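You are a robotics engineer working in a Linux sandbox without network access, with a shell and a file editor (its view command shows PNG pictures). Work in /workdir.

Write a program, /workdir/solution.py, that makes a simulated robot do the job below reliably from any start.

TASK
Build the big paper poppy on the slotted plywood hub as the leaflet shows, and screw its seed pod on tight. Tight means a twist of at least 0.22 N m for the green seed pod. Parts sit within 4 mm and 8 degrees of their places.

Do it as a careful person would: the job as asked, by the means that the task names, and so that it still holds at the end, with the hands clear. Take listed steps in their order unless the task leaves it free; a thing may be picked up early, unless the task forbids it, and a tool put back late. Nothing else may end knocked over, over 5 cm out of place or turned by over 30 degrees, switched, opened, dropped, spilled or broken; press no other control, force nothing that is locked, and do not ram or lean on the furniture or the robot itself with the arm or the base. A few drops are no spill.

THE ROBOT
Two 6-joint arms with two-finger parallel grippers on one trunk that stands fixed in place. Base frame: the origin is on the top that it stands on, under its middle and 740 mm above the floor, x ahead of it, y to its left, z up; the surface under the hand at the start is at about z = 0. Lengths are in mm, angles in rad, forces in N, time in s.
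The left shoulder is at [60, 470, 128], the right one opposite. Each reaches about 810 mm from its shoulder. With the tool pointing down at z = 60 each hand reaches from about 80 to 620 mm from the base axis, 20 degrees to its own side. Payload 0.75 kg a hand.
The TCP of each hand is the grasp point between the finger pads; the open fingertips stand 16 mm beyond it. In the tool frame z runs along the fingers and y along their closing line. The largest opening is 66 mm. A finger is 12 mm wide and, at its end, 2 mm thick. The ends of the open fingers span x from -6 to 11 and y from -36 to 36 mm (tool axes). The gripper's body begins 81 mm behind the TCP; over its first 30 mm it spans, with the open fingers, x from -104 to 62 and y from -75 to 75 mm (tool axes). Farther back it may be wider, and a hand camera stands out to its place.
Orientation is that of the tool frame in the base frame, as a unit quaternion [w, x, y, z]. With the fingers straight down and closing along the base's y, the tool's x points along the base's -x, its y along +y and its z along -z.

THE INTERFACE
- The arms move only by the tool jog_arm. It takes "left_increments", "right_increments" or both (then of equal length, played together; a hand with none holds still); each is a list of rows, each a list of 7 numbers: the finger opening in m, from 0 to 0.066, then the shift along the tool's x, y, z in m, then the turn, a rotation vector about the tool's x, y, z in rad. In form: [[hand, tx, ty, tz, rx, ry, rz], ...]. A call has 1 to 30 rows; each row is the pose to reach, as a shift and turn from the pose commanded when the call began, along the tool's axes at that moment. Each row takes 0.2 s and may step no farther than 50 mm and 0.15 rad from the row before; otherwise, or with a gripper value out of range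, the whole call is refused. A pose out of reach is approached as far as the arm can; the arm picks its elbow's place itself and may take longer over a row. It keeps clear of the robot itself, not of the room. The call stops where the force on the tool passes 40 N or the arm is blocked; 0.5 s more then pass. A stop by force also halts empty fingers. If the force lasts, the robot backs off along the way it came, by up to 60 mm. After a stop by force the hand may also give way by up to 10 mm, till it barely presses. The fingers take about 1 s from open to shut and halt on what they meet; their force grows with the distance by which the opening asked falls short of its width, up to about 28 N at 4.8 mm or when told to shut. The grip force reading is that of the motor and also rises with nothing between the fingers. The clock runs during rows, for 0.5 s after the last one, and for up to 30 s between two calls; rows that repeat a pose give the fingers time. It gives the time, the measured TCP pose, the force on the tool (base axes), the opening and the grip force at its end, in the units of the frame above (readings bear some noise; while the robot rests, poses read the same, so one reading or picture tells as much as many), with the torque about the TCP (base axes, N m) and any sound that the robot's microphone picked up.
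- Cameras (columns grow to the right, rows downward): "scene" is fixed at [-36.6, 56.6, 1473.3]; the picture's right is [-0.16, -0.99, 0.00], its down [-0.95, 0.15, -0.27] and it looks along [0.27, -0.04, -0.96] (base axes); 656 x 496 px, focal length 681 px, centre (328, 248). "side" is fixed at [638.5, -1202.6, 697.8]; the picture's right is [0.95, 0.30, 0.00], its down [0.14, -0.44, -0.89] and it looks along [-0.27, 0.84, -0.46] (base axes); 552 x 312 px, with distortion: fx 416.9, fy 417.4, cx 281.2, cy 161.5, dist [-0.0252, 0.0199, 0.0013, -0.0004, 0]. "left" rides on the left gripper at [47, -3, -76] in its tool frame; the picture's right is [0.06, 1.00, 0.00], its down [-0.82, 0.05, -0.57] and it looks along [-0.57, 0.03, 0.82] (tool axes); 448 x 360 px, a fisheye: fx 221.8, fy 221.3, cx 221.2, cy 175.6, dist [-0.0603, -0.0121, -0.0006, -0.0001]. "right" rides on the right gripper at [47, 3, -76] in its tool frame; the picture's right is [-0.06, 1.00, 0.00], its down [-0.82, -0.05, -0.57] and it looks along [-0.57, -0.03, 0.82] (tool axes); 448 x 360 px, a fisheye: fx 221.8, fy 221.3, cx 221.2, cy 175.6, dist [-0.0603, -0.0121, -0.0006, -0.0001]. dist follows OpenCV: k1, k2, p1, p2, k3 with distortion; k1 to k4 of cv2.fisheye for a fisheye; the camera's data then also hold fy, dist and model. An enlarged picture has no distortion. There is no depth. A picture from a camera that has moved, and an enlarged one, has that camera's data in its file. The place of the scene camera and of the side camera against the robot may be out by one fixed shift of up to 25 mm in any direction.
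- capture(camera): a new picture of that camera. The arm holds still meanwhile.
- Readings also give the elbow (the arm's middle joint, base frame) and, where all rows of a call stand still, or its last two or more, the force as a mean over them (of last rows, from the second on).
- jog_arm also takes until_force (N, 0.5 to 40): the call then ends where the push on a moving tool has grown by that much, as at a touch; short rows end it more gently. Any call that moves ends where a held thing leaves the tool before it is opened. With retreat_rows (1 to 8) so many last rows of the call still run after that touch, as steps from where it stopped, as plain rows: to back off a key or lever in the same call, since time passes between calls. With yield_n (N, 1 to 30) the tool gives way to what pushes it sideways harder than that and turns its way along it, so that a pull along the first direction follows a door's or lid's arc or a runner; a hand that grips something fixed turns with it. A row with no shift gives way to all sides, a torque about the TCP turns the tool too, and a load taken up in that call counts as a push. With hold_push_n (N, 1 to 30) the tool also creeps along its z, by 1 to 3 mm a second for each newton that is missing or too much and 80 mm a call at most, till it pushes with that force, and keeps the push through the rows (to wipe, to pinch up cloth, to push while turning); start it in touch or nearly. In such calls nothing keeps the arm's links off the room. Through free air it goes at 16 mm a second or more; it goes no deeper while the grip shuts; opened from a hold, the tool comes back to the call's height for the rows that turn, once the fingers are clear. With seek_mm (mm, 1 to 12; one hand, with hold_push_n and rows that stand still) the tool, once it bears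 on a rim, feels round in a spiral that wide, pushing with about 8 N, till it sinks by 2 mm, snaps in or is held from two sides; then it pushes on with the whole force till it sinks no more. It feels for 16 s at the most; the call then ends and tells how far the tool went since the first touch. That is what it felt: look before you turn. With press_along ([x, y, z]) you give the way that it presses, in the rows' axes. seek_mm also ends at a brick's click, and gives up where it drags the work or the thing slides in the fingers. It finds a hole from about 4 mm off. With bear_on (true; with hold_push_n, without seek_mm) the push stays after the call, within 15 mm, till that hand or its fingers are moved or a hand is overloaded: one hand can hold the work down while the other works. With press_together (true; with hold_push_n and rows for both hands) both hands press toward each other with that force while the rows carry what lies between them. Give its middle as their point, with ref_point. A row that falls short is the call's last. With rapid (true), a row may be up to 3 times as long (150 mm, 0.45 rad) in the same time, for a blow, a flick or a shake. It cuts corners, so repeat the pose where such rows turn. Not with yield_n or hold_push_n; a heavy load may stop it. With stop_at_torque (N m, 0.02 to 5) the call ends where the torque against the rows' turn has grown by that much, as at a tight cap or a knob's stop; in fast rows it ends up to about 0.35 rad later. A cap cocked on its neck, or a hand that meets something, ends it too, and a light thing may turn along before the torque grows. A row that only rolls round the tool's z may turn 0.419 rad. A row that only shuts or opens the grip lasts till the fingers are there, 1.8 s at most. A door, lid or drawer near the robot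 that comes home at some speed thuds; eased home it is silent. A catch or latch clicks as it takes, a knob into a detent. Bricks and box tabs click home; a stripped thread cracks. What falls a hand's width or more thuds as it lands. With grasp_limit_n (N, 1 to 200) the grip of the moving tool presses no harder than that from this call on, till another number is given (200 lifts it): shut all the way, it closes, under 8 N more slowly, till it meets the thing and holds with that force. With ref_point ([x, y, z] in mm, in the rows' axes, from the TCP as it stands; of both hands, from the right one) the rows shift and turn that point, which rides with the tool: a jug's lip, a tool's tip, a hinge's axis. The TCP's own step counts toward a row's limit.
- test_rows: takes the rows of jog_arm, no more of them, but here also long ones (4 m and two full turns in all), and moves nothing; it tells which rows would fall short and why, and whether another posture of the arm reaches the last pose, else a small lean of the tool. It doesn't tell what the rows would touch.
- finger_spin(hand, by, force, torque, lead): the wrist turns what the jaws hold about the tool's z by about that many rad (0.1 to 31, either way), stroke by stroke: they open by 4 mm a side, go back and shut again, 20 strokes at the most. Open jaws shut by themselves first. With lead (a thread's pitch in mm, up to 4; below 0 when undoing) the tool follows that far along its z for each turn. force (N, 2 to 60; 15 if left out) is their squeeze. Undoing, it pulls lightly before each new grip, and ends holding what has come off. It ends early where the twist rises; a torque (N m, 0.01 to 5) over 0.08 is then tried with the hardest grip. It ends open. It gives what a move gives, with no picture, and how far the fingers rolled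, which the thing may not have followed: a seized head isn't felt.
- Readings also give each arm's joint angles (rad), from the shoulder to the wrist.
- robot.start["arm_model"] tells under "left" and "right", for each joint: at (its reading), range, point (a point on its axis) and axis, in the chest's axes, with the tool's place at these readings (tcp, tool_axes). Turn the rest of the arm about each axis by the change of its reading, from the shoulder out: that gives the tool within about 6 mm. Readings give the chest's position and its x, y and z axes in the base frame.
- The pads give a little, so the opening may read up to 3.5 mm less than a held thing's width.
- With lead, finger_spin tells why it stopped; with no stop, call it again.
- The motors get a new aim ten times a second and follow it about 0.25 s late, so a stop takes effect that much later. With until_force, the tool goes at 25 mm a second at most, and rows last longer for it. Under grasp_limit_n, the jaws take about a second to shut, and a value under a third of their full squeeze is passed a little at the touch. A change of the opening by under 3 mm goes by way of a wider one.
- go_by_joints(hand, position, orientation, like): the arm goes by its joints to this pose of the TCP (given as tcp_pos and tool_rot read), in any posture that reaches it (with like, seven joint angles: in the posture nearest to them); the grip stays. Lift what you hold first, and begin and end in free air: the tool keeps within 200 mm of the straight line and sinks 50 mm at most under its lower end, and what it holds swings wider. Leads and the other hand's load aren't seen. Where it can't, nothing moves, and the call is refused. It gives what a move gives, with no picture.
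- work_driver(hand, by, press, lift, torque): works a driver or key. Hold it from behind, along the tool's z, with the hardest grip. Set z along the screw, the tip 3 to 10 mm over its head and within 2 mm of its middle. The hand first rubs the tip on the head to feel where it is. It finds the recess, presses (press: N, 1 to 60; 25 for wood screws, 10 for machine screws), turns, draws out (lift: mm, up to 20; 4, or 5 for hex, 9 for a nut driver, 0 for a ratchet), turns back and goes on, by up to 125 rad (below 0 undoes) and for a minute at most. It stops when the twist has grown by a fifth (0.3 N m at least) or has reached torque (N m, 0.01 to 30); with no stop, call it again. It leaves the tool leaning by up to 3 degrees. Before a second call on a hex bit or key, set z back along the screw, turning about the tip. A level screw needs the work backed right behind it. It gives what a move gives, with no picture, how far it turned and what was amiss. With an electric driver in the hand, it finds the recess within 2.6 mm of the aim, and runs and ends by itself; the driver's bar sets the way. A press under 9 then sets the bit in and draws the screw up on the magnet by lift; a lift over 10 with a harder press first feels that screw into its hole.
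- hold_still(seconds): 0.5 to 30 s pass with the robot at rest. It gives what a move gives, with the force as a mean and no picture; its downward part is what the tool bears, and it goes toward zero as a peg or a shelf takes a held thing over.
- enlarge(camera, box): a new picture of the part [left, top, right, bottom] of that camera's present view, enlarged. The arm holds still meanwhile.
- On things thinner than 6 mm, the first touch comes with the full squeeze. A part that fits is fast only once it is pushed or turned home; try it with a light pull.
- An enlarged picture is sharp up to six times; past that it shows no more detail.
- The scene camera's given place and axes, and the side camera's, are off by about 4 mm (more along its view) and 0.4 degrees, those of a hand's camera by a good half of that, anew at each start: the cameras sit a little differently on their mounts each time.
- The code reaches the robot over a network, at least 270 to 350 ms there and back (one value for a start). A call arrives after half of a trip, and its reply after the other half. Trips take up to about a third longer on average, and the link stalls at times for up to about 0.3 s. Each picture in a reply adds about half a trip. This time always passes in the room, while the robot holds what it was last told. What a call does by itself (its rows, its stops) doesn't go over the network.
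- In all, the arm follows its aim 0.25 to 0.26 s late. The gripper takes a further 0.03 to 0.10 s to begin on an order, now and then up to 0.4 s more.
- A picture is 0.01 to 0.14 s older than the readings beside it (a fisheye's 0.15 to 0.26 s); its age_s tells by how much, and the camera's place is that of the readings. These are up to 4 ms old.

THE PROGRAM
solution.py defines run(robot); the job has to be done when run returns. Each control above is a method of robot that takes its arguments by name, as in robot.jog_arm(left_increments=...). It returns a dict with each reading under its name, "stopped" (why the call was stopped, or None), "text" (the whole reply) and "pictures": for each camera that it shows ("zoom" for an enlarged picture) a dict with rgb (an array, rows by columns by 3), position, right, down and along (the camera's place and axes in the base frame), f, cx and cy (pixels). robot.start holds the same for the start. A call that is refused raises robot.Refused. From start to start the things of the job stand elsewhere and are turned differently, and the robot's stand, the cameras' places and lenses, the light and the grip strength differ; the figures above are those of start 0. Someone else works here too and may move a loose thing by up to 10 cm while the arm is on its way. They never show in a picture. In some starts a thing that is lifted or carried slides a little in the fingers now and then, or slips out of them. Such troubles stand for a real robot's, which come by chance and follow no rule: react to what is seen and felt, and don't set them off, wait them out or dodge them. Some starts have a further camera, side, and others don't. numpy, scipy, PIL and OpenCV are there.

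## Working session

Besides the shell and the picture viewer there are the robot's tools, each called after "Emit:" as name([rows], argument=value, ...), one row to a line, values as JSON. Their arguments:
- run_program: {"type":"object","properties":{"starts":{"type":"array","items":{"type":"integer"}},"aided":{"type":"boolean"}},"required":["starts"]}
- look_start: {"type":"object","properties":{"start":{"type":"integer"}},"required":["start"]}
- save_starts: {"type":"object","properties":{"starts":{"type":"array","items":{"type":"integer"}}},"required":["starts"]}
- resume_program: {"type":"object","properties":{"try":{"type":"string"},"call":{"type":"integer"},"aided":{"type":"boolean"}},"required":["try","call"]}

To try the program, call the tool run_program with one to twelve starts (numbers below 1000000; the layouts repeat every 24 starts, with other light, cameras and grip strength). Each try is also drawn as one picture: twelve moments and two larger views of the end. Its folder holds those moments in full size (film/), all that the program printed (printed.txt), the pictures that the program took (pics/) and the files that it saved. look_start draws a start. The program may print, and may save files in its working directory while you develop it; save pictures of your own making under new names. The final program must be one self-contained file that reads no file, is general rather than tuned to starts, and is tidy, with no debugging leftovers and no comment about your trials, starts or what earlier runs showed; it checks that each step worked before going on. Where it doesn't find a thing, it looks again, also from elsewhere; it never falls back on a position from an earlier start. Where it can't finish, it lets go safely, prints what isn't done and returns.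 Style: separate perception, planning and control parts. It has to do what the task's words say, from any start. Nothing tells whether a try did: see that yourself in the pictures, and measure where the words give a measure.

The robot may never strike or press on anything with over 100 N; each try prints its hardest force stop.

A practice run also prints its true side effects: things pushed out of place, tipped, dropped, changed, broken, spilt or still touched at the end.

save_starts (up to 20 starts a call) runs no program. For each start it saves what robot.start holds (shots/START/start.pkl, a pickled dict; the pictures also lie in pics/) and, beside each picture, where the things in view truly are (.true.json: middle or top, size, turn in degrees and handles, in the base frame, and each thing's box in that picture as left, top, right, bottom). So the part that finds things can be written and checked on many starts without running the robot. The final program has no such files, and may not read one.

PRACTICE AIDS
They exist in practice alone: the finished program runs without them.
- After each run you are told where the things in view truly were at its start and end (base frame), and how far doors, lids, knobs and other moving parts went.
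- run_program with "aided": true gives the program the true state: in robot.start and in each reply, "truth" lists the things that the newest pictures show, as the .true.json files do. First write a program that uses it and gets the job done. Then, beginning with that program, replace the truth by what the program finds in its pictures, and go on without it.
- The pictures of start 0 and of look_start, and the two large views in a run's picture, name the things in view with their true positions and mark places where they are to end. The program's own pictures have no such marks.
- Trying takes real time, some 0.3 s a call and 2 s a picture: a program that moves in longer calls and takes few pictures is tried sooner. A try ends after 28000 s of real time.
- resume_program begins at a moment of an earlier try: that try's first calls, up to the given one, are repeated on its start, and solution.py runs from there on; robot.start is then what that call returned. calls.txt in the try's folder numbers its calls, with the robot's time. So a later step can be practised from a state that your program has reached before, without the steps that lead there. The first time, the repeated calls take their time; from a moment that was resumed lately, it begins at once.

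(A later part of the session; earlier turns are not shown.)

```bash
cd /workdir/dev/src; sed -n 1,400p 30_planning.py
```

```text
# ======================================================================================
# Planning: grasps, free room, routes, the site of the flower and the next move
# ======================================================================================

# A grasp is the tool's pose in a part's frame, with the fingers' opening before and on the part.
Grasp = namedtuple("Grasp", "cost tool opening width fits")
# A move takes a part to a goal pose: a place on the hub or, with place None, a spot on or over the table.
# Its action is to "fit" or "adopt" the part there, or else to "shift", "push", "turn" or "tip" it.
Move = namedtuple("Move", "cost side part grasp goal place action")

HOVER, TIPPED = 40.0, 80 * DEG
LAST_RESORT = 4.0  # grasps that cost this much are weighed only where no cheaper one will do
PARKED = {"left": np.array([1.8, -0.42, 2.08, 0, 1.48, 0]), "right": np.array([-1.8, -0.42, 2.08, 0, 1.48, 0])}
WORKROOM = np.array([800.0, 865.0])  # how far ahead and to each side a hand may go; walls may stand beyond


def pinch(height, lean, yaw=0.0):
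    """The tool's pose with the pads centred at some height on a part's axis."""
    return frame(rot_z(yaw) @ rot_y(-lean) @ DOWN, (0, 0, height)) @ shift(-PAD_X, 0, -12)


def petal_grasps():
    """By the peg's head. With the blade away from the camera the peg's foot is in view, as fitting needs.

    Reversed and canted grasps only serve to carry a petal to a better spot.
    """
    plain = [Grasp(((lean - 12) / 25) ** 2, pinch(26, lean * DEG), 30, 15, True) for lean in range(-12, 61, 8)]
    reverse = [Grasp(0.5 + ((lean - 20) / 30) ** 2, pinch(26, -lean * DEG, np.pi), 30, 15, False)
               for lean in range(-4, 61, 16)]
    canted = [Grasp(LAST_RESORT + abs(cant) / 20 + abs(lean - 24) / 40,
                    shift(z=27) @ frame(rot_x(cant * DEG)) @ tool, 32, 17, False)
              for cant in (20, -20, 35, -35) for lean in (4, 20, 36, 52)
              for tool in (pinch(0, lean * DEG), pinch(0, -lean * DEG, np.pi))]
    return plain + reverse + canted


def petal_pushes(blade, pose):
    """Yields the ways to push a lying petal: the fingers' opening, the tool's poses to choose from, and the motion.

    The shut fingertips beside its blade swing it round its peg; the open fingers astride its neck draw it along.
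    """
    peg, ahead = shift(*pose[:2, 3]), rot_z(bearing(carry(pose, blade.middle) - pose[:3, 3]))

    def tools(edge, turns):
        tips = (*edge[:2], max(edge[2] - 11, 7.0))
        return [frame(ahead @ turn @ DOWN, tips) @ shift(-PAD_X, 0, -FINGER_TIP) for turn in turns]

    for sign in (1, -1):
        beside = carry(pose, blade.side(0.62) * (1, sign, 1)) + ahead @ (-10, 9 * sign, 0)
        turns = [rot_y(lean * DEG) @ rot_z(yaw * DEG) for lean in (0, 15, -15) for yaw in range(0, 360, 60)]
        for angle in (30, 45, 65):
            yield 0.0, tools(beside, turns), peg @ frame(rot_z(-sign * angle * DEG)) @ inverse(peg)
    neck = blade.side(np.linspace(0, 1, 40))
    neck = carry(pose, neck[np.abs(neck[:, 1] - 28).argmin()] * (1, 0, 1)) - 8 * ahead[:, 0]
    turns = [rot_y(lean * DEG) @ rot_z(yaw * DEG) for lean in (0, 8, -8, 16, -16, 24, -30) for yaw in (0, 180)]
    for length in (40, 65):
        yield WIDE_OPEN, tools(neck, turns), shift(*length * ahead[:, 0])


def round_grasps(height, opening, width, cost=0.0):
    return [Grasp(cost + (lean / 22) ** 2, pinch(height + abs(lean) / 12, lean * DEG, yaw * DEG), opening, width, True)
            for lean in (0, -10, 10, -20, 20, -30) for yaw in range(0, 360, 20)]


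def turning_grasps(height, opening, width, spacing):
    """From all round a part's closing line, for when it lies on its side or upside down."""
    return [Grasp(0.0, pinch(height, lean * DEG, yaw * DEG), opening, width, False)
            for lean in range(30, 331, 6) for yaw in range(0, 360, spacing)]


def grasps_for(part):
    if not overturned(part.kind, part.pose):
        return GRASPS[part.kind]
    tools = ((part.pose @ grasp.tool, grasp) for grasp in TURNING_GRASPS[part.kind])
    return [grasp._replace(cost=3 * abs(tool[2, 1]))
            for tool, grasp in tools if tool[2, 2] < -0.5 and abs(tool[2, 1]) < 0.5]


GRASPS = {kind: sorted(grasps, key=lambda grasp: grasp.cost) for kind, grasps in {
    "large": petal_grasps(), "small": petal_grasps(), "ring": round_grasps(7.5, WIDE_OPEN, 54),
    "pod": round_grasps(13, 50, 32), "hub": round_grasps(30, 40, 23) + round_grasps(48, 24, 7, 1.0)}.items()}

TURNING_GRASPS = {"large": turning_grasps(9, 30, 15, 180), "small": turning_grasps(9, 30, 15, 180),
                  "ring": turning_grasps(3, WIDE_OPEN, 55, 20), "pod": turning_grasps(15, 50, 33, 20)}

CLOUDS = {**{kind: np.r_[blade.surface(), block((*-PEG_HALF, 0), (*PEG_HALF, PEG_HEIGHT), 7)]
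             for kind, blade in BLADES.items()},
          "ring": np.r_[drum(RING_RADIUS + 1, 0, RING_TOP, 36), circle(15, RING_TOP, 12)],
          "pod": np.r_[drum(POD_RADIUS, 0, POD_TOP), circle(POD_RADIUS, 15)]}
DISC_CLOUD = np.concatenate([circle(HUB_RADIUS, 0, 60)]
                            + [circle(r, HUB_TOP, int(r)) for r in (68, 58, 48, 38, 28, 18)])
POST_CLOUD = np.concatenate([circle(BOSS_RADIUS, z) for z in (26, 32, BOSS_TOP)]
                            + [circle(STUD_RADIUS, z, 8) for z in (46, 53, STUD_TOP)])
ROBOT_CLOUD = np.concatenate(
    [circle(POLE_FOOT if z < 55 else 40 if z < 125 else POLE_RADIUS, z, 30 if z < 125 else 12)
     for z in range(0, 560, 13)]
    + [circle(radius, z, int(radius / 2)) + (60, y, 0) for y in (470, -470)
       for radius, z in [(ARM_FOOT, 0), (ARM_FOOT, 15), (90, 15)] + [(62, z) for z in range(30, 180, 15)]])


def flower_cloud(fitted, post=True):
    parts = [carry(pose, CLOUDS[kind]) for kind, pose in map(RESTING.get, fitted)]
    return np.concatenate([DISC_CLOUD] + [POST_CLOUD] * post + parts)


def fixture_cloud(world):
    clouds = [ROBOT_CLOUD]
    stub = block((-SOCKET_HALF, -SOCKET_HALF, 7), (SOCKET_HALF, SOCKET_HALF, SOCKET_TOP - BOARD_TOP), 9)
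    for board in world.boards:
        clouds.append(carry(board.pose, block((*np.negative(board.half), BOARD_TOP), (*board.half, BOARD_TOP), 9)))
        clouds += [socket + stub @ board.pose[:3, :3].T for socket in board.sockets()]
    if world.leaflet is not None:
        face = block((0, -LEAFLET_HALF, 0), (0, LEAFLET_HALF, LEAFLET_HEIGHT), 12)
        clouds.append(carry(world.leaflet, face + np.outer(face[:, 2] * np.tan(LEAFLET_LEAN) - 5, (1, 0, 0))))
    return np.concatenate(clouds)


def plan_gap(points, others, most=80.0):
    """The gap between two clouds as seen from above."""
    return min(cKDTree(others[:, :2]).query(points[:, :2], distance_upper_bound=most)[0].min(), most)


@lru_cache(maxsize=None)
def hand_shape(width, opening):
    """The centres and half sizes of boxes round one side of the hand, and the margin that each needs."""
    levels = np.array([FINGER_TIP, 12, 8, 3, -3, -11, -20, -30, -42, -72])
    shares = np.minimum((FINGER_TIP - levels) / 58, 1)
    fingers = [((-2 - 22 * upper, width / 2 + 5 * lower, top),
                (8.4 + 15.6 * upper, opening / 2 + 2 + 27 * upper, bottom))
               for bottom, top, lower, upper in zip(levels, levels[1:], shares, shares[1:])]
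    boxes = np.r_[fingers, HAND_BOXES]
    return boxes.mean(1), (boxes[:, 1] - boxes[:, 0]) / 2, np.r_[1 + 3 * shares[1:], np.full(len(HAND_BOXES), 10.0)]


class Space:
    """Obstacles as points, besides the table and the walls."""

    def __init__(self, *clouds):
        self.points = np.concatenate(clouds)
        self.tree = cKDTree(self.points)

    def room_for(self, points, most=40.0):
        return min(self.tree.query(points, distance_upper_bound=most)[0].min(), most)

    def room(self, kinematics, angles, tool, width, opening, most=40.0):
        """How many mm the hand and the forearm have to spare."""
        _, elbow, wrist = kinematics.joints_at(angles)
        corners = carry(tool, HAND_CORNERS)
        room = min(self.room_for(np.linspace(elbow, wrist, 8), most + 45) - 45,
                   corners[:, 2].min() - 12, (WORKROOM - np.abs(corners[:, :2])).min())
        local = (self.points - tool[:3, 3]) @ tool[:3, :3]
        local[:, 1] = np.abs(local[:, 1])
        local = local[(local < np.add((63, 76, FINGER_TIP), most)).all(1) & (local[:, 0] > -124 - most)]
        if len(local):
            centres, halves, margins = hand_shape(round(width), round(opening))
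            outside = np.maximum(np.abs(local[:, None] - centres) - halves, 0)
            room = min(room, (np.sqrt(np.square(outside).sum(-1).min(0)) - margins).min())
        return room


class Planner:
    """Decides what to do next and how to get there, from what is known of the world."""

    DARING = (0.0, 3.0, 7.0)  # how many mm of the margins round the hand may be given up, where need be

    def __init__(self, rig, world):
        self.rig, self.world = rig, world
        self.site, self.daring = None, self.DARING[0]
        self.failures, self.shifts = Counter(), Counter()  # what has gone wrong, and how often each kind was put down

    # ---- room and reach

    def span(self, side, pose):
        """How far a pose is from an arm's shoulder."""
        return np.linalg.norm(pose[:3, 3] - self.rig.arms[side].shoulder)

    def cloud(self, part):
        return flower_cloud(self.world.fitted) if part.kind == "hub" else CLOUDS[part.kind]

    def space(self, *absent, extra=()):
        parts = [part for part in [self.world.hub] + self.world.loose if part is not None and part not in absent]
        return Space(fixture_cloud(self.world), *(carry(part.pose, self.cloud(part)) for part in parts), *extra)

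    def strain(self, side, space, tools, width=WIDE_OPEN, opening=WIDE_OPEN):
        """A cost for how hard pressed an arm is at some poses; infinite where it can't take them."""
        kinematics = self.rig.arms[side]
        postures = [self.rig.angles_for(side, tool) for tool in tools]
        slack = min(map(kinematics.slack, postures))
        if slack < 0.04 or any(kinematics.was_refused(angles, self.daring) for angles in postures):
            return np.inf
        foot_room = min(kinematics.foot_room(angles, opening) for angles in postures)
        if foot_room < 12 - 2 * self.daring:
            return np.inf
        room = min(space.room(kinematics, angles, tool, width, opening, 8.0) for angles, tool in zip(postures, tools))
        if room < -self.daring:
            return np.inf
        return max(0.35 - slack, 0) * 2 + max(6 - room, 0) / 10 + max(30 - foot_room, 0) / 10

    def strain_at(self, side, space, tool, grasp):
        tools = (tool, shift(z=HOVER / 2) @ tool, shift(z=HOVER) @ tool)
        return self.strain(side, space, tools, grasp.width, grasp.opening)

    def viewpoint(self, side, point, reach, roll=0.0, lean=0.0):
        """Joint readings for a clear look at a point, as near as may be to a roll and an outward lean."""
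        space, kinematics = self.space(), self.rig.arms[side]
        outward = rot_z(bearing(point - kinematics.shoulder))
        choices = sorted(itertools.product(np.arange(-0.3, 1.2, 0.1), np.arange(-2.8, 2.9, 0.4), (0, 40, 100, 200)),
                         key=lambda choice: abs(choice[0] - lean) + 0.3 * abs(choice[1] - roll) + choice[2] / 200)
        for leaning, rolled, farther in choices:
            tool = frame(outward @ rot_y(-leaning) @ rot_z(-rolled) @ DOWN, point) @ shift(-10, 0, -reach - farther)
            angles = self.rig.angles_for(side, tool)
            if (kinematics.slack(angles) > 0.08 and kinematics.foot_room(angles, WIDE_OPEN) > 30
                    and not kinematics.was_refused(angles)
                    and space.room(kinematics, angles, tool, WIDE_OPEN, WIDE_OPEN) > 25):
                return angles
        return None

    def off_foot(self, side, tool, opening):
        """The readings for a pose, which is moved outward if it is too near to the arm's foot for that opening."""
        kinematics = self.rig.arms[side]
        outward = kinematics.outward(tool[:3, 3])
        for step in range(0, 60, 4):
            angles = self.rig.angles_for(side, shift(*step * outward) @ tool)
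            if kinematics.foot_room(angles, opening) > 16:
                break
        return angles

    # ---- routes

    def raised(self, side, angles, height, farthest):
        """The posture with the tool lifted to some height and drawn in toward the shoulder."""
        kinematics, tool = self.rig.arms[side], self.rig.tool(side, angles)
        tool[2, 3] = max(tool[2, 3], height)
        outward = np.array([np.cos(angles[0]), np.sin(angles[0]), 0])
        tool[:3, 3] -= outward * max((tool[:3, 3] - kinematics.shoulder) @ outward - farthest, 0)
        for _ in range(20):
            lifted = self.rig.angles_for(side, tool)
            if lifted[2] - kinematics.crank > 0.2:
                break
            tool[:3, 3] -= 8 * outward
        lifted[5] = angles[5] + wrap(lifted[5] - angles[5])
        return np.clip(lifted, kinematics.low + 0.03, kinematics.high - 0.03)

    def route(self, side, start, goal, width, opening, load=None, grip=None):
        """Joint readings to pass through; load is the part in the hand and grip its pose in the tool's axes."""
        space, kinematics = self.space(load), self.rig.arms[side]
        carried = None if load is None else carry(grip, self.cloud(load)[::3])

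        def room(angles):
            tool = self.rig.tool(side, angles)
            spare = min(space.room(kinematics, angles, tool, width, opening, 25.0), tool[2, 3] - 30)
            if carried is None:
                return spare
            points = carry(tool, carried)
            return min(spare, space.room_for(points, 25.0), points[:, 2].min())

        def tightest(points, enough):
            least = np.inf
            for first, second in zip(points, points[1:]):
                count = int((np.abs(second - first) * (30, 30, 25, 12, 12, 8)).max()) + 2
                for angles in np.linspace(first, second, count):
                    least = min(least, room(angles))
                    if least < enough:
                        return least
            return least

        wanted, best = min(22, room(start) - 1.5, room(goal) - 1.5), (-np.inf, None)
        for farthest, height in itertools.product((900, 380, 240), (0, 100, 130, 170, 220, 280)):
            points = [start, self.raised(side, start, height, 900), self.raised(side, start, height, farthest),
                      self.raised(side, goal, height, farthest), self.raised(side, goal, height, 900), goal]
            least = tightest(points, best[0])
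            if least > best[0]:
                best = (least, points)
            if least >= wanted:
                break
        return [second for first, second in zip(best[1], best[1][1:]) if np.abs(second - first).max() > 1e-3] or [goal]

    # ---- moves

    def picks(self, part, space, grasps=None):
        """Yields the (cost, side, grasp) triples by which a part can be taken."""
        sides = [side for side in SIDES if self.span(side, part.pose) < 790]
        found = False
        for grasp, side in itertools.product(grasps or grasps_for(part), sides):
            if found and grasp.cost >= LAST_RESORT:
                return
            strain = self.strain_at(side, space, part.pose @ grasp.tool, grasp)
            if np.isfinite(strain):
                found = found or grasp.cost < LAST_RESORT
                yield grasp.cost + strain + 0.4 * self.failures[side, id(grasp.tool)], side, grasp

    def way_out(self, part):
        """The sideways shift with which a part is best begun to be lifted, to keep it off its neighbours."""
        others = [carry(other.pose, self.cloud(other))
                  for other in [self.world.hub] + self.world.loose if other is not part]
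        space, points = Space(ROBOT_CLOUD, *others), carry(part.pose, self.cloud(part))
        return max([np.zeros(3)] + list(circle(9, 0, 8)) * (not stands(part.kind, part.pose)),
                   key=lambda aside: min(space.room_for(points + aside + height * UP, 9.0) for height in (3, 10, 20)))

    def touching_flower(self):
        """The loose parts that lie in, on or under the flower."""
        flower = carry(self.world.hub.pose, flower_cloud(self.world.fitted))
        return [part for part in self.world.loose if plan_gap(carry(part.pose, CLOUDS[part.kind]), flower) < 3]

    def fallen(self):
        """The loose parts that rest on the flower alone, and would go along with it."""
        return [part for part in self.touching_flower()
                if carry(part.pose, CLOUDS[part.kind])[:, 2].min() > SOCKET_TOP - 10]

    def picks_now(self, part):
        """All ways to take a part as things stand, the cheapest first."""
        own = flower_cloud(self.world.fitted, post=False) if part.kind == "hub" else CLOUDS[part.kind]
        beyond_grip = own[np.hypot(own[:, 0], own[:, 1]) > (16 if part.kind in (*BLADES, "hub") else 40)]
        space = self.space(part, extra=[carry(part.pose, beyond_grip)])
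        return sorted(self.picks(part, space), key=lambda entry: entry[0])

    def cheapest(self, part, picks, goals, space, limit=np.inf):
        """The best move out of some picks and some (cost, pose, place) goals, if one costs less than limit."""
        best = None
        for pick_cost, side, grasp in picks:
            for goal_cost, goal, place in goals:
                cost = pick_cost + goal_cost
                if cost < limit - 0.05 and (grasp.fits or place is None):
                    cost += self.strain_at(side, space, goal @ grasp.tool, grasp)
                    if cost < limit:
                        action = "shift" if place is None else "fit"
                        best, limit = Move(cost, side, part, grasp, goal, place, action), cost
        return best

    def fitting_goals(self, kind, hub):
        turns = [np.eye(4)] if kind in BLADES else headings((0, 0, 0), 360, 30)
        return [(0.3 * self.failures[place], hub @ PLACES[place][1] @ turn, place)
                for place in self.world.open_places(kind) for turn in turns]

    def fitting(self, part, picks):
        """The best move that takes a part straight to a place where it covers no other."""
        goals = self.fitting_goals(part.kind, self.world.hub.pose)
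        others = [carry(other.pose, CLOUDS[other.kind]) for other in self.world.loose if other is not part]
        if others and part.kind in BLADES:
            gaps = [plan_gap(carry(goal, CLOUDS[part.kind]), np.concatenate(others)) for _, goal, _ in goals]
            goals = [(cost + 8 / gap, goal, place) for (cost, goal, place), gap in zip(goals, gaps) if gap > 6]
        return self.cheapest(part, picks, goals, self.space(part))

    def adopting(self, part):
        """The move that takes over a part which has dropped into its place."""
        place, grasp, space = self.world.place_of(part), GRASPS[part.kind][0], self.space(part)
        goals = [goal for _, goal, other in self.fitting_goals(part.kind, self.world.hub.pose) if other == place]
        moves = [Move(self.strain_at(side, space, goal @ grasp.tool, grasp), side, part, grasp, goal, place, "adopt")
                 for side in SIDES for goal in goals]
        return min(moves, key=lambda move: (move.cost, self.span(move.side, move.goal)))

    def free_ground(self, points):
        """How far points are from anything that isn't bare table or a loose part."""
        depth = cv2.distanceTransform(self.world.ground.astype(np.uint8), cv2.DIST_L2, 3) * World.PITCH
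        cells = np.rint((points[..., :2] - World.LOW) / World.PITCH).astype(int)
        inside = ((cells >= 0) & (cells < depth.shape[::-1])).all(-1)
        return np.where(inside, depth[cells[..., 1] * inside, cells[..., 0] * inside], 0)

    def flower_before(self, kind, site):
        """The cloud of the flower as it will stand when the last part of some kind has its turn."""
        return carry(site, flower_cloud(self.world.fitted if kind == "large" else self.world.fitted | set(range(8))))

    def spots(self, part):
        """(cost, pose) pairs at which a part can lie clear of everything and of the flower to be, the best first."""
        if part.kind in BLADES:
            turns = [BLADES[part.kind].lying(yaw) for yaw in np.arange(0, 360, 20) * DEG]
            turns = [shift(*-carry(turn, BLADES[part.kind].middle / 2)[:2]) @ turn for turn in turns]
        else:
            turns = [np.eye(4)]
        grid = block((0, -640, 0), (560, 640, 0), 20)
        flower = carry(self.site, np.r_[flower_cloud(range(8)), flower_cloud(range(8)) * 1.06])
        taken = cKDTree(self.space(part, extra=[flower]).points[:, :2])
        grid = grid[(self.free_ground(grid) > 30) & (taken.query(grid[:, :2])[0] > 40)]
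        found = []
        for turn in turns:
            points = grid[:, None] + carry(turn, CLOUDS[part.kind][::5])
            gaps = np.minimum(taken.query(points[..., :2], distance_upper_bound=45)[0],
                              self.free_ground(points) + 5).min(1)
            found += [((45 - min(gap, 45)) / 30 + np.linalg.norm(spot - self.site[:3, 3]) / 1500, shift(*spot) @ turn)
                      for gap, spot in zip(gaps, grid) if gap > 17]
        return sorted(found, key=lambda entry: entry[0])

    def setting_aside(self, part, picks, must_help=False):
        """A move to a spot on the table; if may be, to one from which the part can be fitted straight away."""
        if not picks:
            return None
        now, then = self.space(part), self.space(part, self.world.hub, extra=[self.flower_before(part.kind, self.site)])
        at_site = self.space(part, self.world.hub)
        seats = [goal for _, goal, _ in self.fitting_goals(part.kind, self.site)[::1 if part.kind in BLADES else 3]]
        fitters = [(grasp.cost + min(self.strain_at(side, at_site, seat @ grasp.tool, grasp) for seat in seats),
                    side, grasp) for side in SIDES for grasp in GRASPS[part.kind][:24] if grasp.fits]
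        fitters = sorted((entry for entry in fitters if np.isfinite(entry[0])), key=lambda entry: entry[0])
        best, limit = None, np.inf
        for cost, spot in self.spots(part):
            if cost + picks[0][0] > limit - 0.3:
                break
            near = [side for side in SIDES if self.span(side, spot) < 720]
            near_fitters = [entry for entry in fitters if entry[1] in near]
```

```bash
cd /workdir/dev/src; sed -n '401,$p' 30_planning.py
```

```text
            onward = self.cheapest(part, near_fitters, [(0, spot, None)], then, limit - cost)
            if onward or not must_help:
                goals = [(cost + (onward.cost if onward else 4), spot, None)]
                move = self.cheapest(part, [entry for entry in picks[:30] if entry[1] in near], goals, now, limit)
                best, limit = (move, move.cost) if move else (best, limit)
        return best

    def righting(self, part, picks):
        """A move that turns an overturned part back: the hand leans one way to take it and the other way to let go.

        Petals and ring are let go tipped, and drop the right way up; a pod on its head goes by way of its side.
        """
        tips = (-90, -20, -10, 0, 10, 20, 90) if part.kind == "pod" else range(-64, 65, 8)
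        cloud, choices = CLOUDS[part.kind], []
        for pick, tip in itertools.product(picks, tips):
            spin = wrap(bearing(pick[2].tool[:, 1]) - np.pi / 2, np.pi)
            pose = frame(rot_y(rest_pitch(part.kind) + tip * DEG) @ rot_z(-spin))
            points, hand = carry(pose, cloud), carry(pose @ pick[2].tool, HAND_CORNERS)
            drop = max(points[:, 2].min() + 18 - hand[:, 2].min(), 0)
            if drop < (5 if part.kind == "pod" else 45):
                pose = shift(*-points.mean(0)[:2], drop - points[:, 2].min()) @ pose
                choices.append(((tip / 40) ** 2 + drop / 25, pick, pose))
        spots, turns = self.spots(part), [np.eye(4)] if part.kind in BLADES else headings((0, 0, 0), 360, 30)
        spots = [(cost + max(250 - self.world.edge_gap(spot[:2, 3]), 0) / 60, spot) for cost, spot in spots]
        spots = [(cost, frame(rot_z(heading(spot)), (*carry(spot, cloud.mean(0))[:2], 0)) @ turn)
                 for cost, spot in sorted(spots, key=lambda entry: entry[0])[::1 + len(spots) * len(turns) // 400]
                 for turn in turns]
        space, best, limit = self.space(part), None, np.inf
        for cost, pick, pose in sorted(choices, key=lambda choice: choice[0] + choice[1][0])[:60]:
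            goals = [(cost + spot_cost, spot @ pose, None) for spot_cost, spot in spots]
            move = self.cheapest(part, [pick], goals, space, limit - 0.2)
            best, limit = (move._replace(action="turn"), move.cost) if move else (best, limit)
        return best

    def pushing(self, part, space=None):
        """A move that pushes a petal which can't be gripped to where it can, if need be by way of a second push."""
        first = space is None
        if first and (part.kind not in BLADES or stands(part.kind, part.pose) or self.picks_now(part)):
            return None
        space, blade, points = space or self.space(part), BLADES[part.kind], carry(part.pose, CLOUDS[part.kind])
        taken, with_it, moves = cKDTree(space.points[:, :2]), Space(space.points, points), []

        def overlap(motion):
            return np.mean(taken.query(carry(motion, points)[:, :2])[0] < 7)

        for opening, tools, motion in petal_pushes(blade, part.pose):
            goal = motion @ part.pose
            middle = carry(goal, blade.middle)
            if overlap(motion) > overlap(np.eye(4)) + 0.03 or not self.free_ground(middle):
                continue
            grasps = [Grasp(index / 40, inverse(part.pose) @ tool, opening, opening, False)
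                      for index, tool in enumerate(tools)]
            picks = list(self.picks(part, with_it, grasps))
            move = self.cheapest(part, picks, [(20 * overlap(motion), goal, None)], space)
            if move:
                pushed = Part(part.kind, blade.laid(goal, overturned(part.kind, goal)))
                onward = min((cost for cost, _, _ in self.picks(pushed, space)), default=np.inf)
                second = first and np.isinf(onward) and self.pushing(pushed, space)
                moves.append(move._replace(cost=move.cost + (3 + second.cost if second else onward), action="push"))
        return min((move for move in moves if np.isfinite(move.cost)), key=lambda move: move.cost, default=None)

    def tipping(self):
        """A move that holds the flower on edge over a free spot, to shed what has fallen into it."""
        hub, best, limit = self.world.hub, None, np.inf
        around = self.space(hub, *self.fallen())
        picks = [pick for pick in self.picks_now(hub) or self.picks(hub, around) if pick[2].tool[2, 2] < -0.999]
        swept = np.r_[drum(FLOWER_RADIUS, 20, 60, 60), drum(125, 60, 100, 60)]
        spots = [(cost, carry(spot, BLADES["large"].middle) * (1, 1, 0))
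                 for cost, spot in self.spots(Part("large", np.eye(4)))]
        spots = sorted(((cost + max(250 - self.world.edge_gap(spot[:2]), 0) / 60, spot) for cost, spot in spots[::5]),
                       key=lambda entry: entry[0])
        for pick_cost, side, grasp in (min(own, key=lambda pick: pick[0]) for own in
                                       ([pick for pick in picks if pick[1] == side] for side in SIDES) if own):
            for (cost, spot), turn in itertools.product(spots, (1.4, -1.4)):
                if cost + pick_cost > limit - 0.05:
                    break
                way = rot_z(bearing(self.rig.arms[side].outward(spot)) + turn)
                middle = spot + 80 * way[:, 0] + (FLOWER_RADIUS + 25) * UP
                tools = [frame(way @ rot_y(-tip) @ DOWN, middle) for tip in (0, TIPPED / 2, TIPPED)]
                cost += pick_cost + self.strain(side, around, tools, grasp.width, grasp.width)
                goals = [tool @ inverse(grasp.tool) for tool in tools]
                if cost < limit and all(around.room_for(carry(goal, swept)) > 20 for goal in goals):
                    best, limit = Move(cost, side, hub, grasp, goals[-1], None, "tip"), cost
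        return best

    # ---- the flower's site

    def in_the_way(self, site):
        """The loose parts that a flower at some site would cover or shut in before their turn."""
        least, hardest = (9, 3.0) if site is self.world.hub.pose else (16, 2.0)

        def hindered(part):
            flower = self.flower_before(part.kind, site)
            gap = plan_gap(carry(part.pose, CLOUDS[part.kind]), flower)
            if gap < least or gap >= 80:
                return gap < least
            space = self.space(part, self.world.hub, extra=[flower, flower + (0, 0, 8)])
            return not any(cost < hardest for cost, _, _ in self.picks(part, space))
        return list(filter(hindered, self.world.loose))

    def builders(self, site):
        """For each kind still to be fitted, the arms that could fit it anywhere on a hub at this site.

        A new site needs some reach to spare, as the hub won't come to stand exactly on it.
        """
        space, spare = Space(fixture_cloud(self.world)), 0 if site is self.world.hub.pose else 8

        def can_fit(side, kind):
            farther, grasp = shift(*spare * self.rig.arms[side].outward(site[:3, 3])) @ site, GRASPS[kind][0]
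            strains = (self.strain_at(side, space, goal @ grasp.tool, grasp)
                       for _, goal, _ in self.fitting_goals(kind, farther))
            return (all if kind in BLADES else any)(map(np.isfinite, strains))
        kinds = {PLACES[place][0] for place in self.world.open_places()}
        return {kind: [side for side in SIDES if can_fit(side, kind)] for kind in kinds}

    def choose_site(self):
        """Where to build: the fewest extra moves, with room and reach to spare. Gives the hub's move too."""
        world, hub = self.world, self.world.hub
        ways = {part: self.picks_now(part) for part in world.loose}
        pickers = {part: {side for _, side, grasp in ways[part] if grasp.fits and grasp.cost < 1}
                   for part in world.loose}
        shut_in = [part for part in world.loose if not ways[part] and any(self.picks(part, self.space(part, hub)))]
        fixtures = Space(fixture_cloud(world))
        uprights = Space(fixtures.points[fixtures.points[:, 2] > SOCKET_TOP + 2])
        whole, picks = flower_cloud(range(8))[::3], None

        def relays(able):
            return sum(1.6 for part in world.loose if not pickers[part] & set(able(part.kind)))

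        candidates = [(-1.2 - 0.3 * len(world.fitted) - 1.5 * self.shifts["hub"], hub.pose)]
        if self.site is not None and distance(self.site, hub.pose) > 25:
            candidates.append((-0.3, self.site))
        grid = block((140, -330, 0), (500, 330, 0), 19)
        grid = grid[(self.free_ground(grid) > HUB_RADIUS + 10)
                    & (fixtures.tree.query(grid + 10 * UP)[0] > HUB_RADIUS + 15)]
        candidates += [(0.0, frame(rot_z(heading(hub.pose)), spot)) for spot in grid]
        estimates = []
        for cost, pose in candidates:
            spans = {side: np.linalg.norm((pose[:3, 3] - self.rig.arms[side].shoulder)[:2]) for side in SIDES}
            within = [side for side in SIDES if 280 < spans[side] < 590]
            if within and np.linalg.norm(pose[:2, 3]) > POLE_FOOT + FLOWER_RADIUS + (14 if pose is hub.pose else 24):
                cost += max(0, max(spans[side] for side in within) - 545) / 80
                near = sum(np.linalg.norm(carry(part.pose, CLOUDS[part.kind].mean(0))[:2] - pose[:2, 3]) < 165
                           for part in world.loose if part.kind != "large")
                estimates.append((cost + relays(lambda kind: within) + near, cost, pose))
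        best = (np.inf, None, None)
        for estimate, base, pose in sorted(estimates, key=lambda entry: entry[0]):
            if estimate > best[0] - 0.1:
                break
            for turn in (0,) if pose is hub.pose or pose is self.site else (0, 15, -15, 30, -30, 45):
                site = pose @ frame(rot_z(turn * DEG)) if turn else pose
                if not turn and pose is not hub.pose and distance(pose, hub.pose) < 25:
                    continue
                room = min(2.5 * fixtures.room_for(carry(site, whole)), uprights.room_for(carry(site, whole), 45.0))
                cost = base + abs(turn) / 300 + (45 - room) / 20
                if room < (6 if pose is hub.pose else 22) or cost + estimate - base - 1.5 > best[0]:
                    continue
                able = self.builders(site)
                cost += relays(able.get) if all(able.values()) else np.inf
                if cost < best[0]:
                    cost += sum(12 if part in shut_in else 1 for part in self.in_the_way(site))
                if cost < best[0]:
                    picks = self.picks_now(hub) if picks is None and pose is not hub.pose else picks
                    move = None if pose is hub.pose else self.cheapest(hub, picks, [(0, site, None)], fixtures)
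                    if move or pose is hub.pose:
                        best = (cost, site, move)
        return best[1:]

    def next_move(self):
        """The next thing to do, with the widest margins that leave a way on; None if there is none."""
        for self.daring in self.DARING:
            move = self.best_move()
            if move:
                return move
        return None

    def rescue(self, part):
        """A move that takes a fallen part out of the flower, until that has failed too often."""
        picks = self.picks_now(part) * (self.failures[part] < 2)
        if overturned(part.kind, part.pose):
            return self.righting(part, picks)
        return (part in self.world.due() and self.fitting(part, picks)) or self.setting_aside(part, picks)

    def best_move(self):
        world, fallen = self.world, self.fallen()
        if fallen or not world.due():
            self.site = world.hub.pose
            move = next(filter(None, map(self.rescue, fallen)), None)
            return move or (self.tipping() if not fallen or self.daring == self.DARING[-1] else None)
        self.site, hub_move = self.choose_site()
        if self.site is None:
            return None
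        by_nearness = sorted(world.loose, key=lambda part: distance(part.pose, self.site))
        due = [part for part in by_nearness if part in world.due()]
        blockers = self.in_the_way(self.site)
        attempts = itertools.chain(
            (self.righting(part, self.picks_now(part)) for part in by_nearness if overturned(part.kind, part.pose)),
            (self.setting_aside(part, self.picks_now(part))
             for part in by_nearness if part in blockers and (hub_move or part not in due)),
            [hub_move] if hub_move else (self.fitting(part, self.picks_now(part))
                                         for part in sorted(due, key=lambda part: self.failures[part])),
            (self.setting_aside(part, self.picks_now(part), True) for part in due),
            map(self.pushing, due))
        return next(filter(None, attempts), None)

    @staticmethod
    def as_held(move, grip):
        """The one pick that stands for how a part has come to sit in the hand; grip is its pose in the tool's axes."""
        tool = inverse(grip)
        lowest_tip = carry(tool, finger_hull(move.grasp.width, 1)[:4])[:, 2].min()
        fits = move.grasp.fits and (move.part.kind not in BLADES or lowest_tip > HUB_TOP - SLOT_FLOOR + 0.5)
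        return [(0.0, move.side, move.grasp._replace(tool=tool, fits=fits))]

    def onward(self, move, grip):
        """The move planned anew for a held part, or None if it can't be made."""
        if move.place is not None:
            return self.fitting(move.part, self.as_held(move, grip))
        return self.cheapest(move.part, self.as_held(move, grip), [(0, move.goal, None)], self.space(move.part))

    def giving_up(self, move, grip):
        """A move that puts a held part down on the table, for a fresh start."""
        aside = move.part.kind != "hub" and self.setting_aside(move.part, self.as_held(move, grip))
        return aside or move._replace(place=None, goal=move.part.pose)
```

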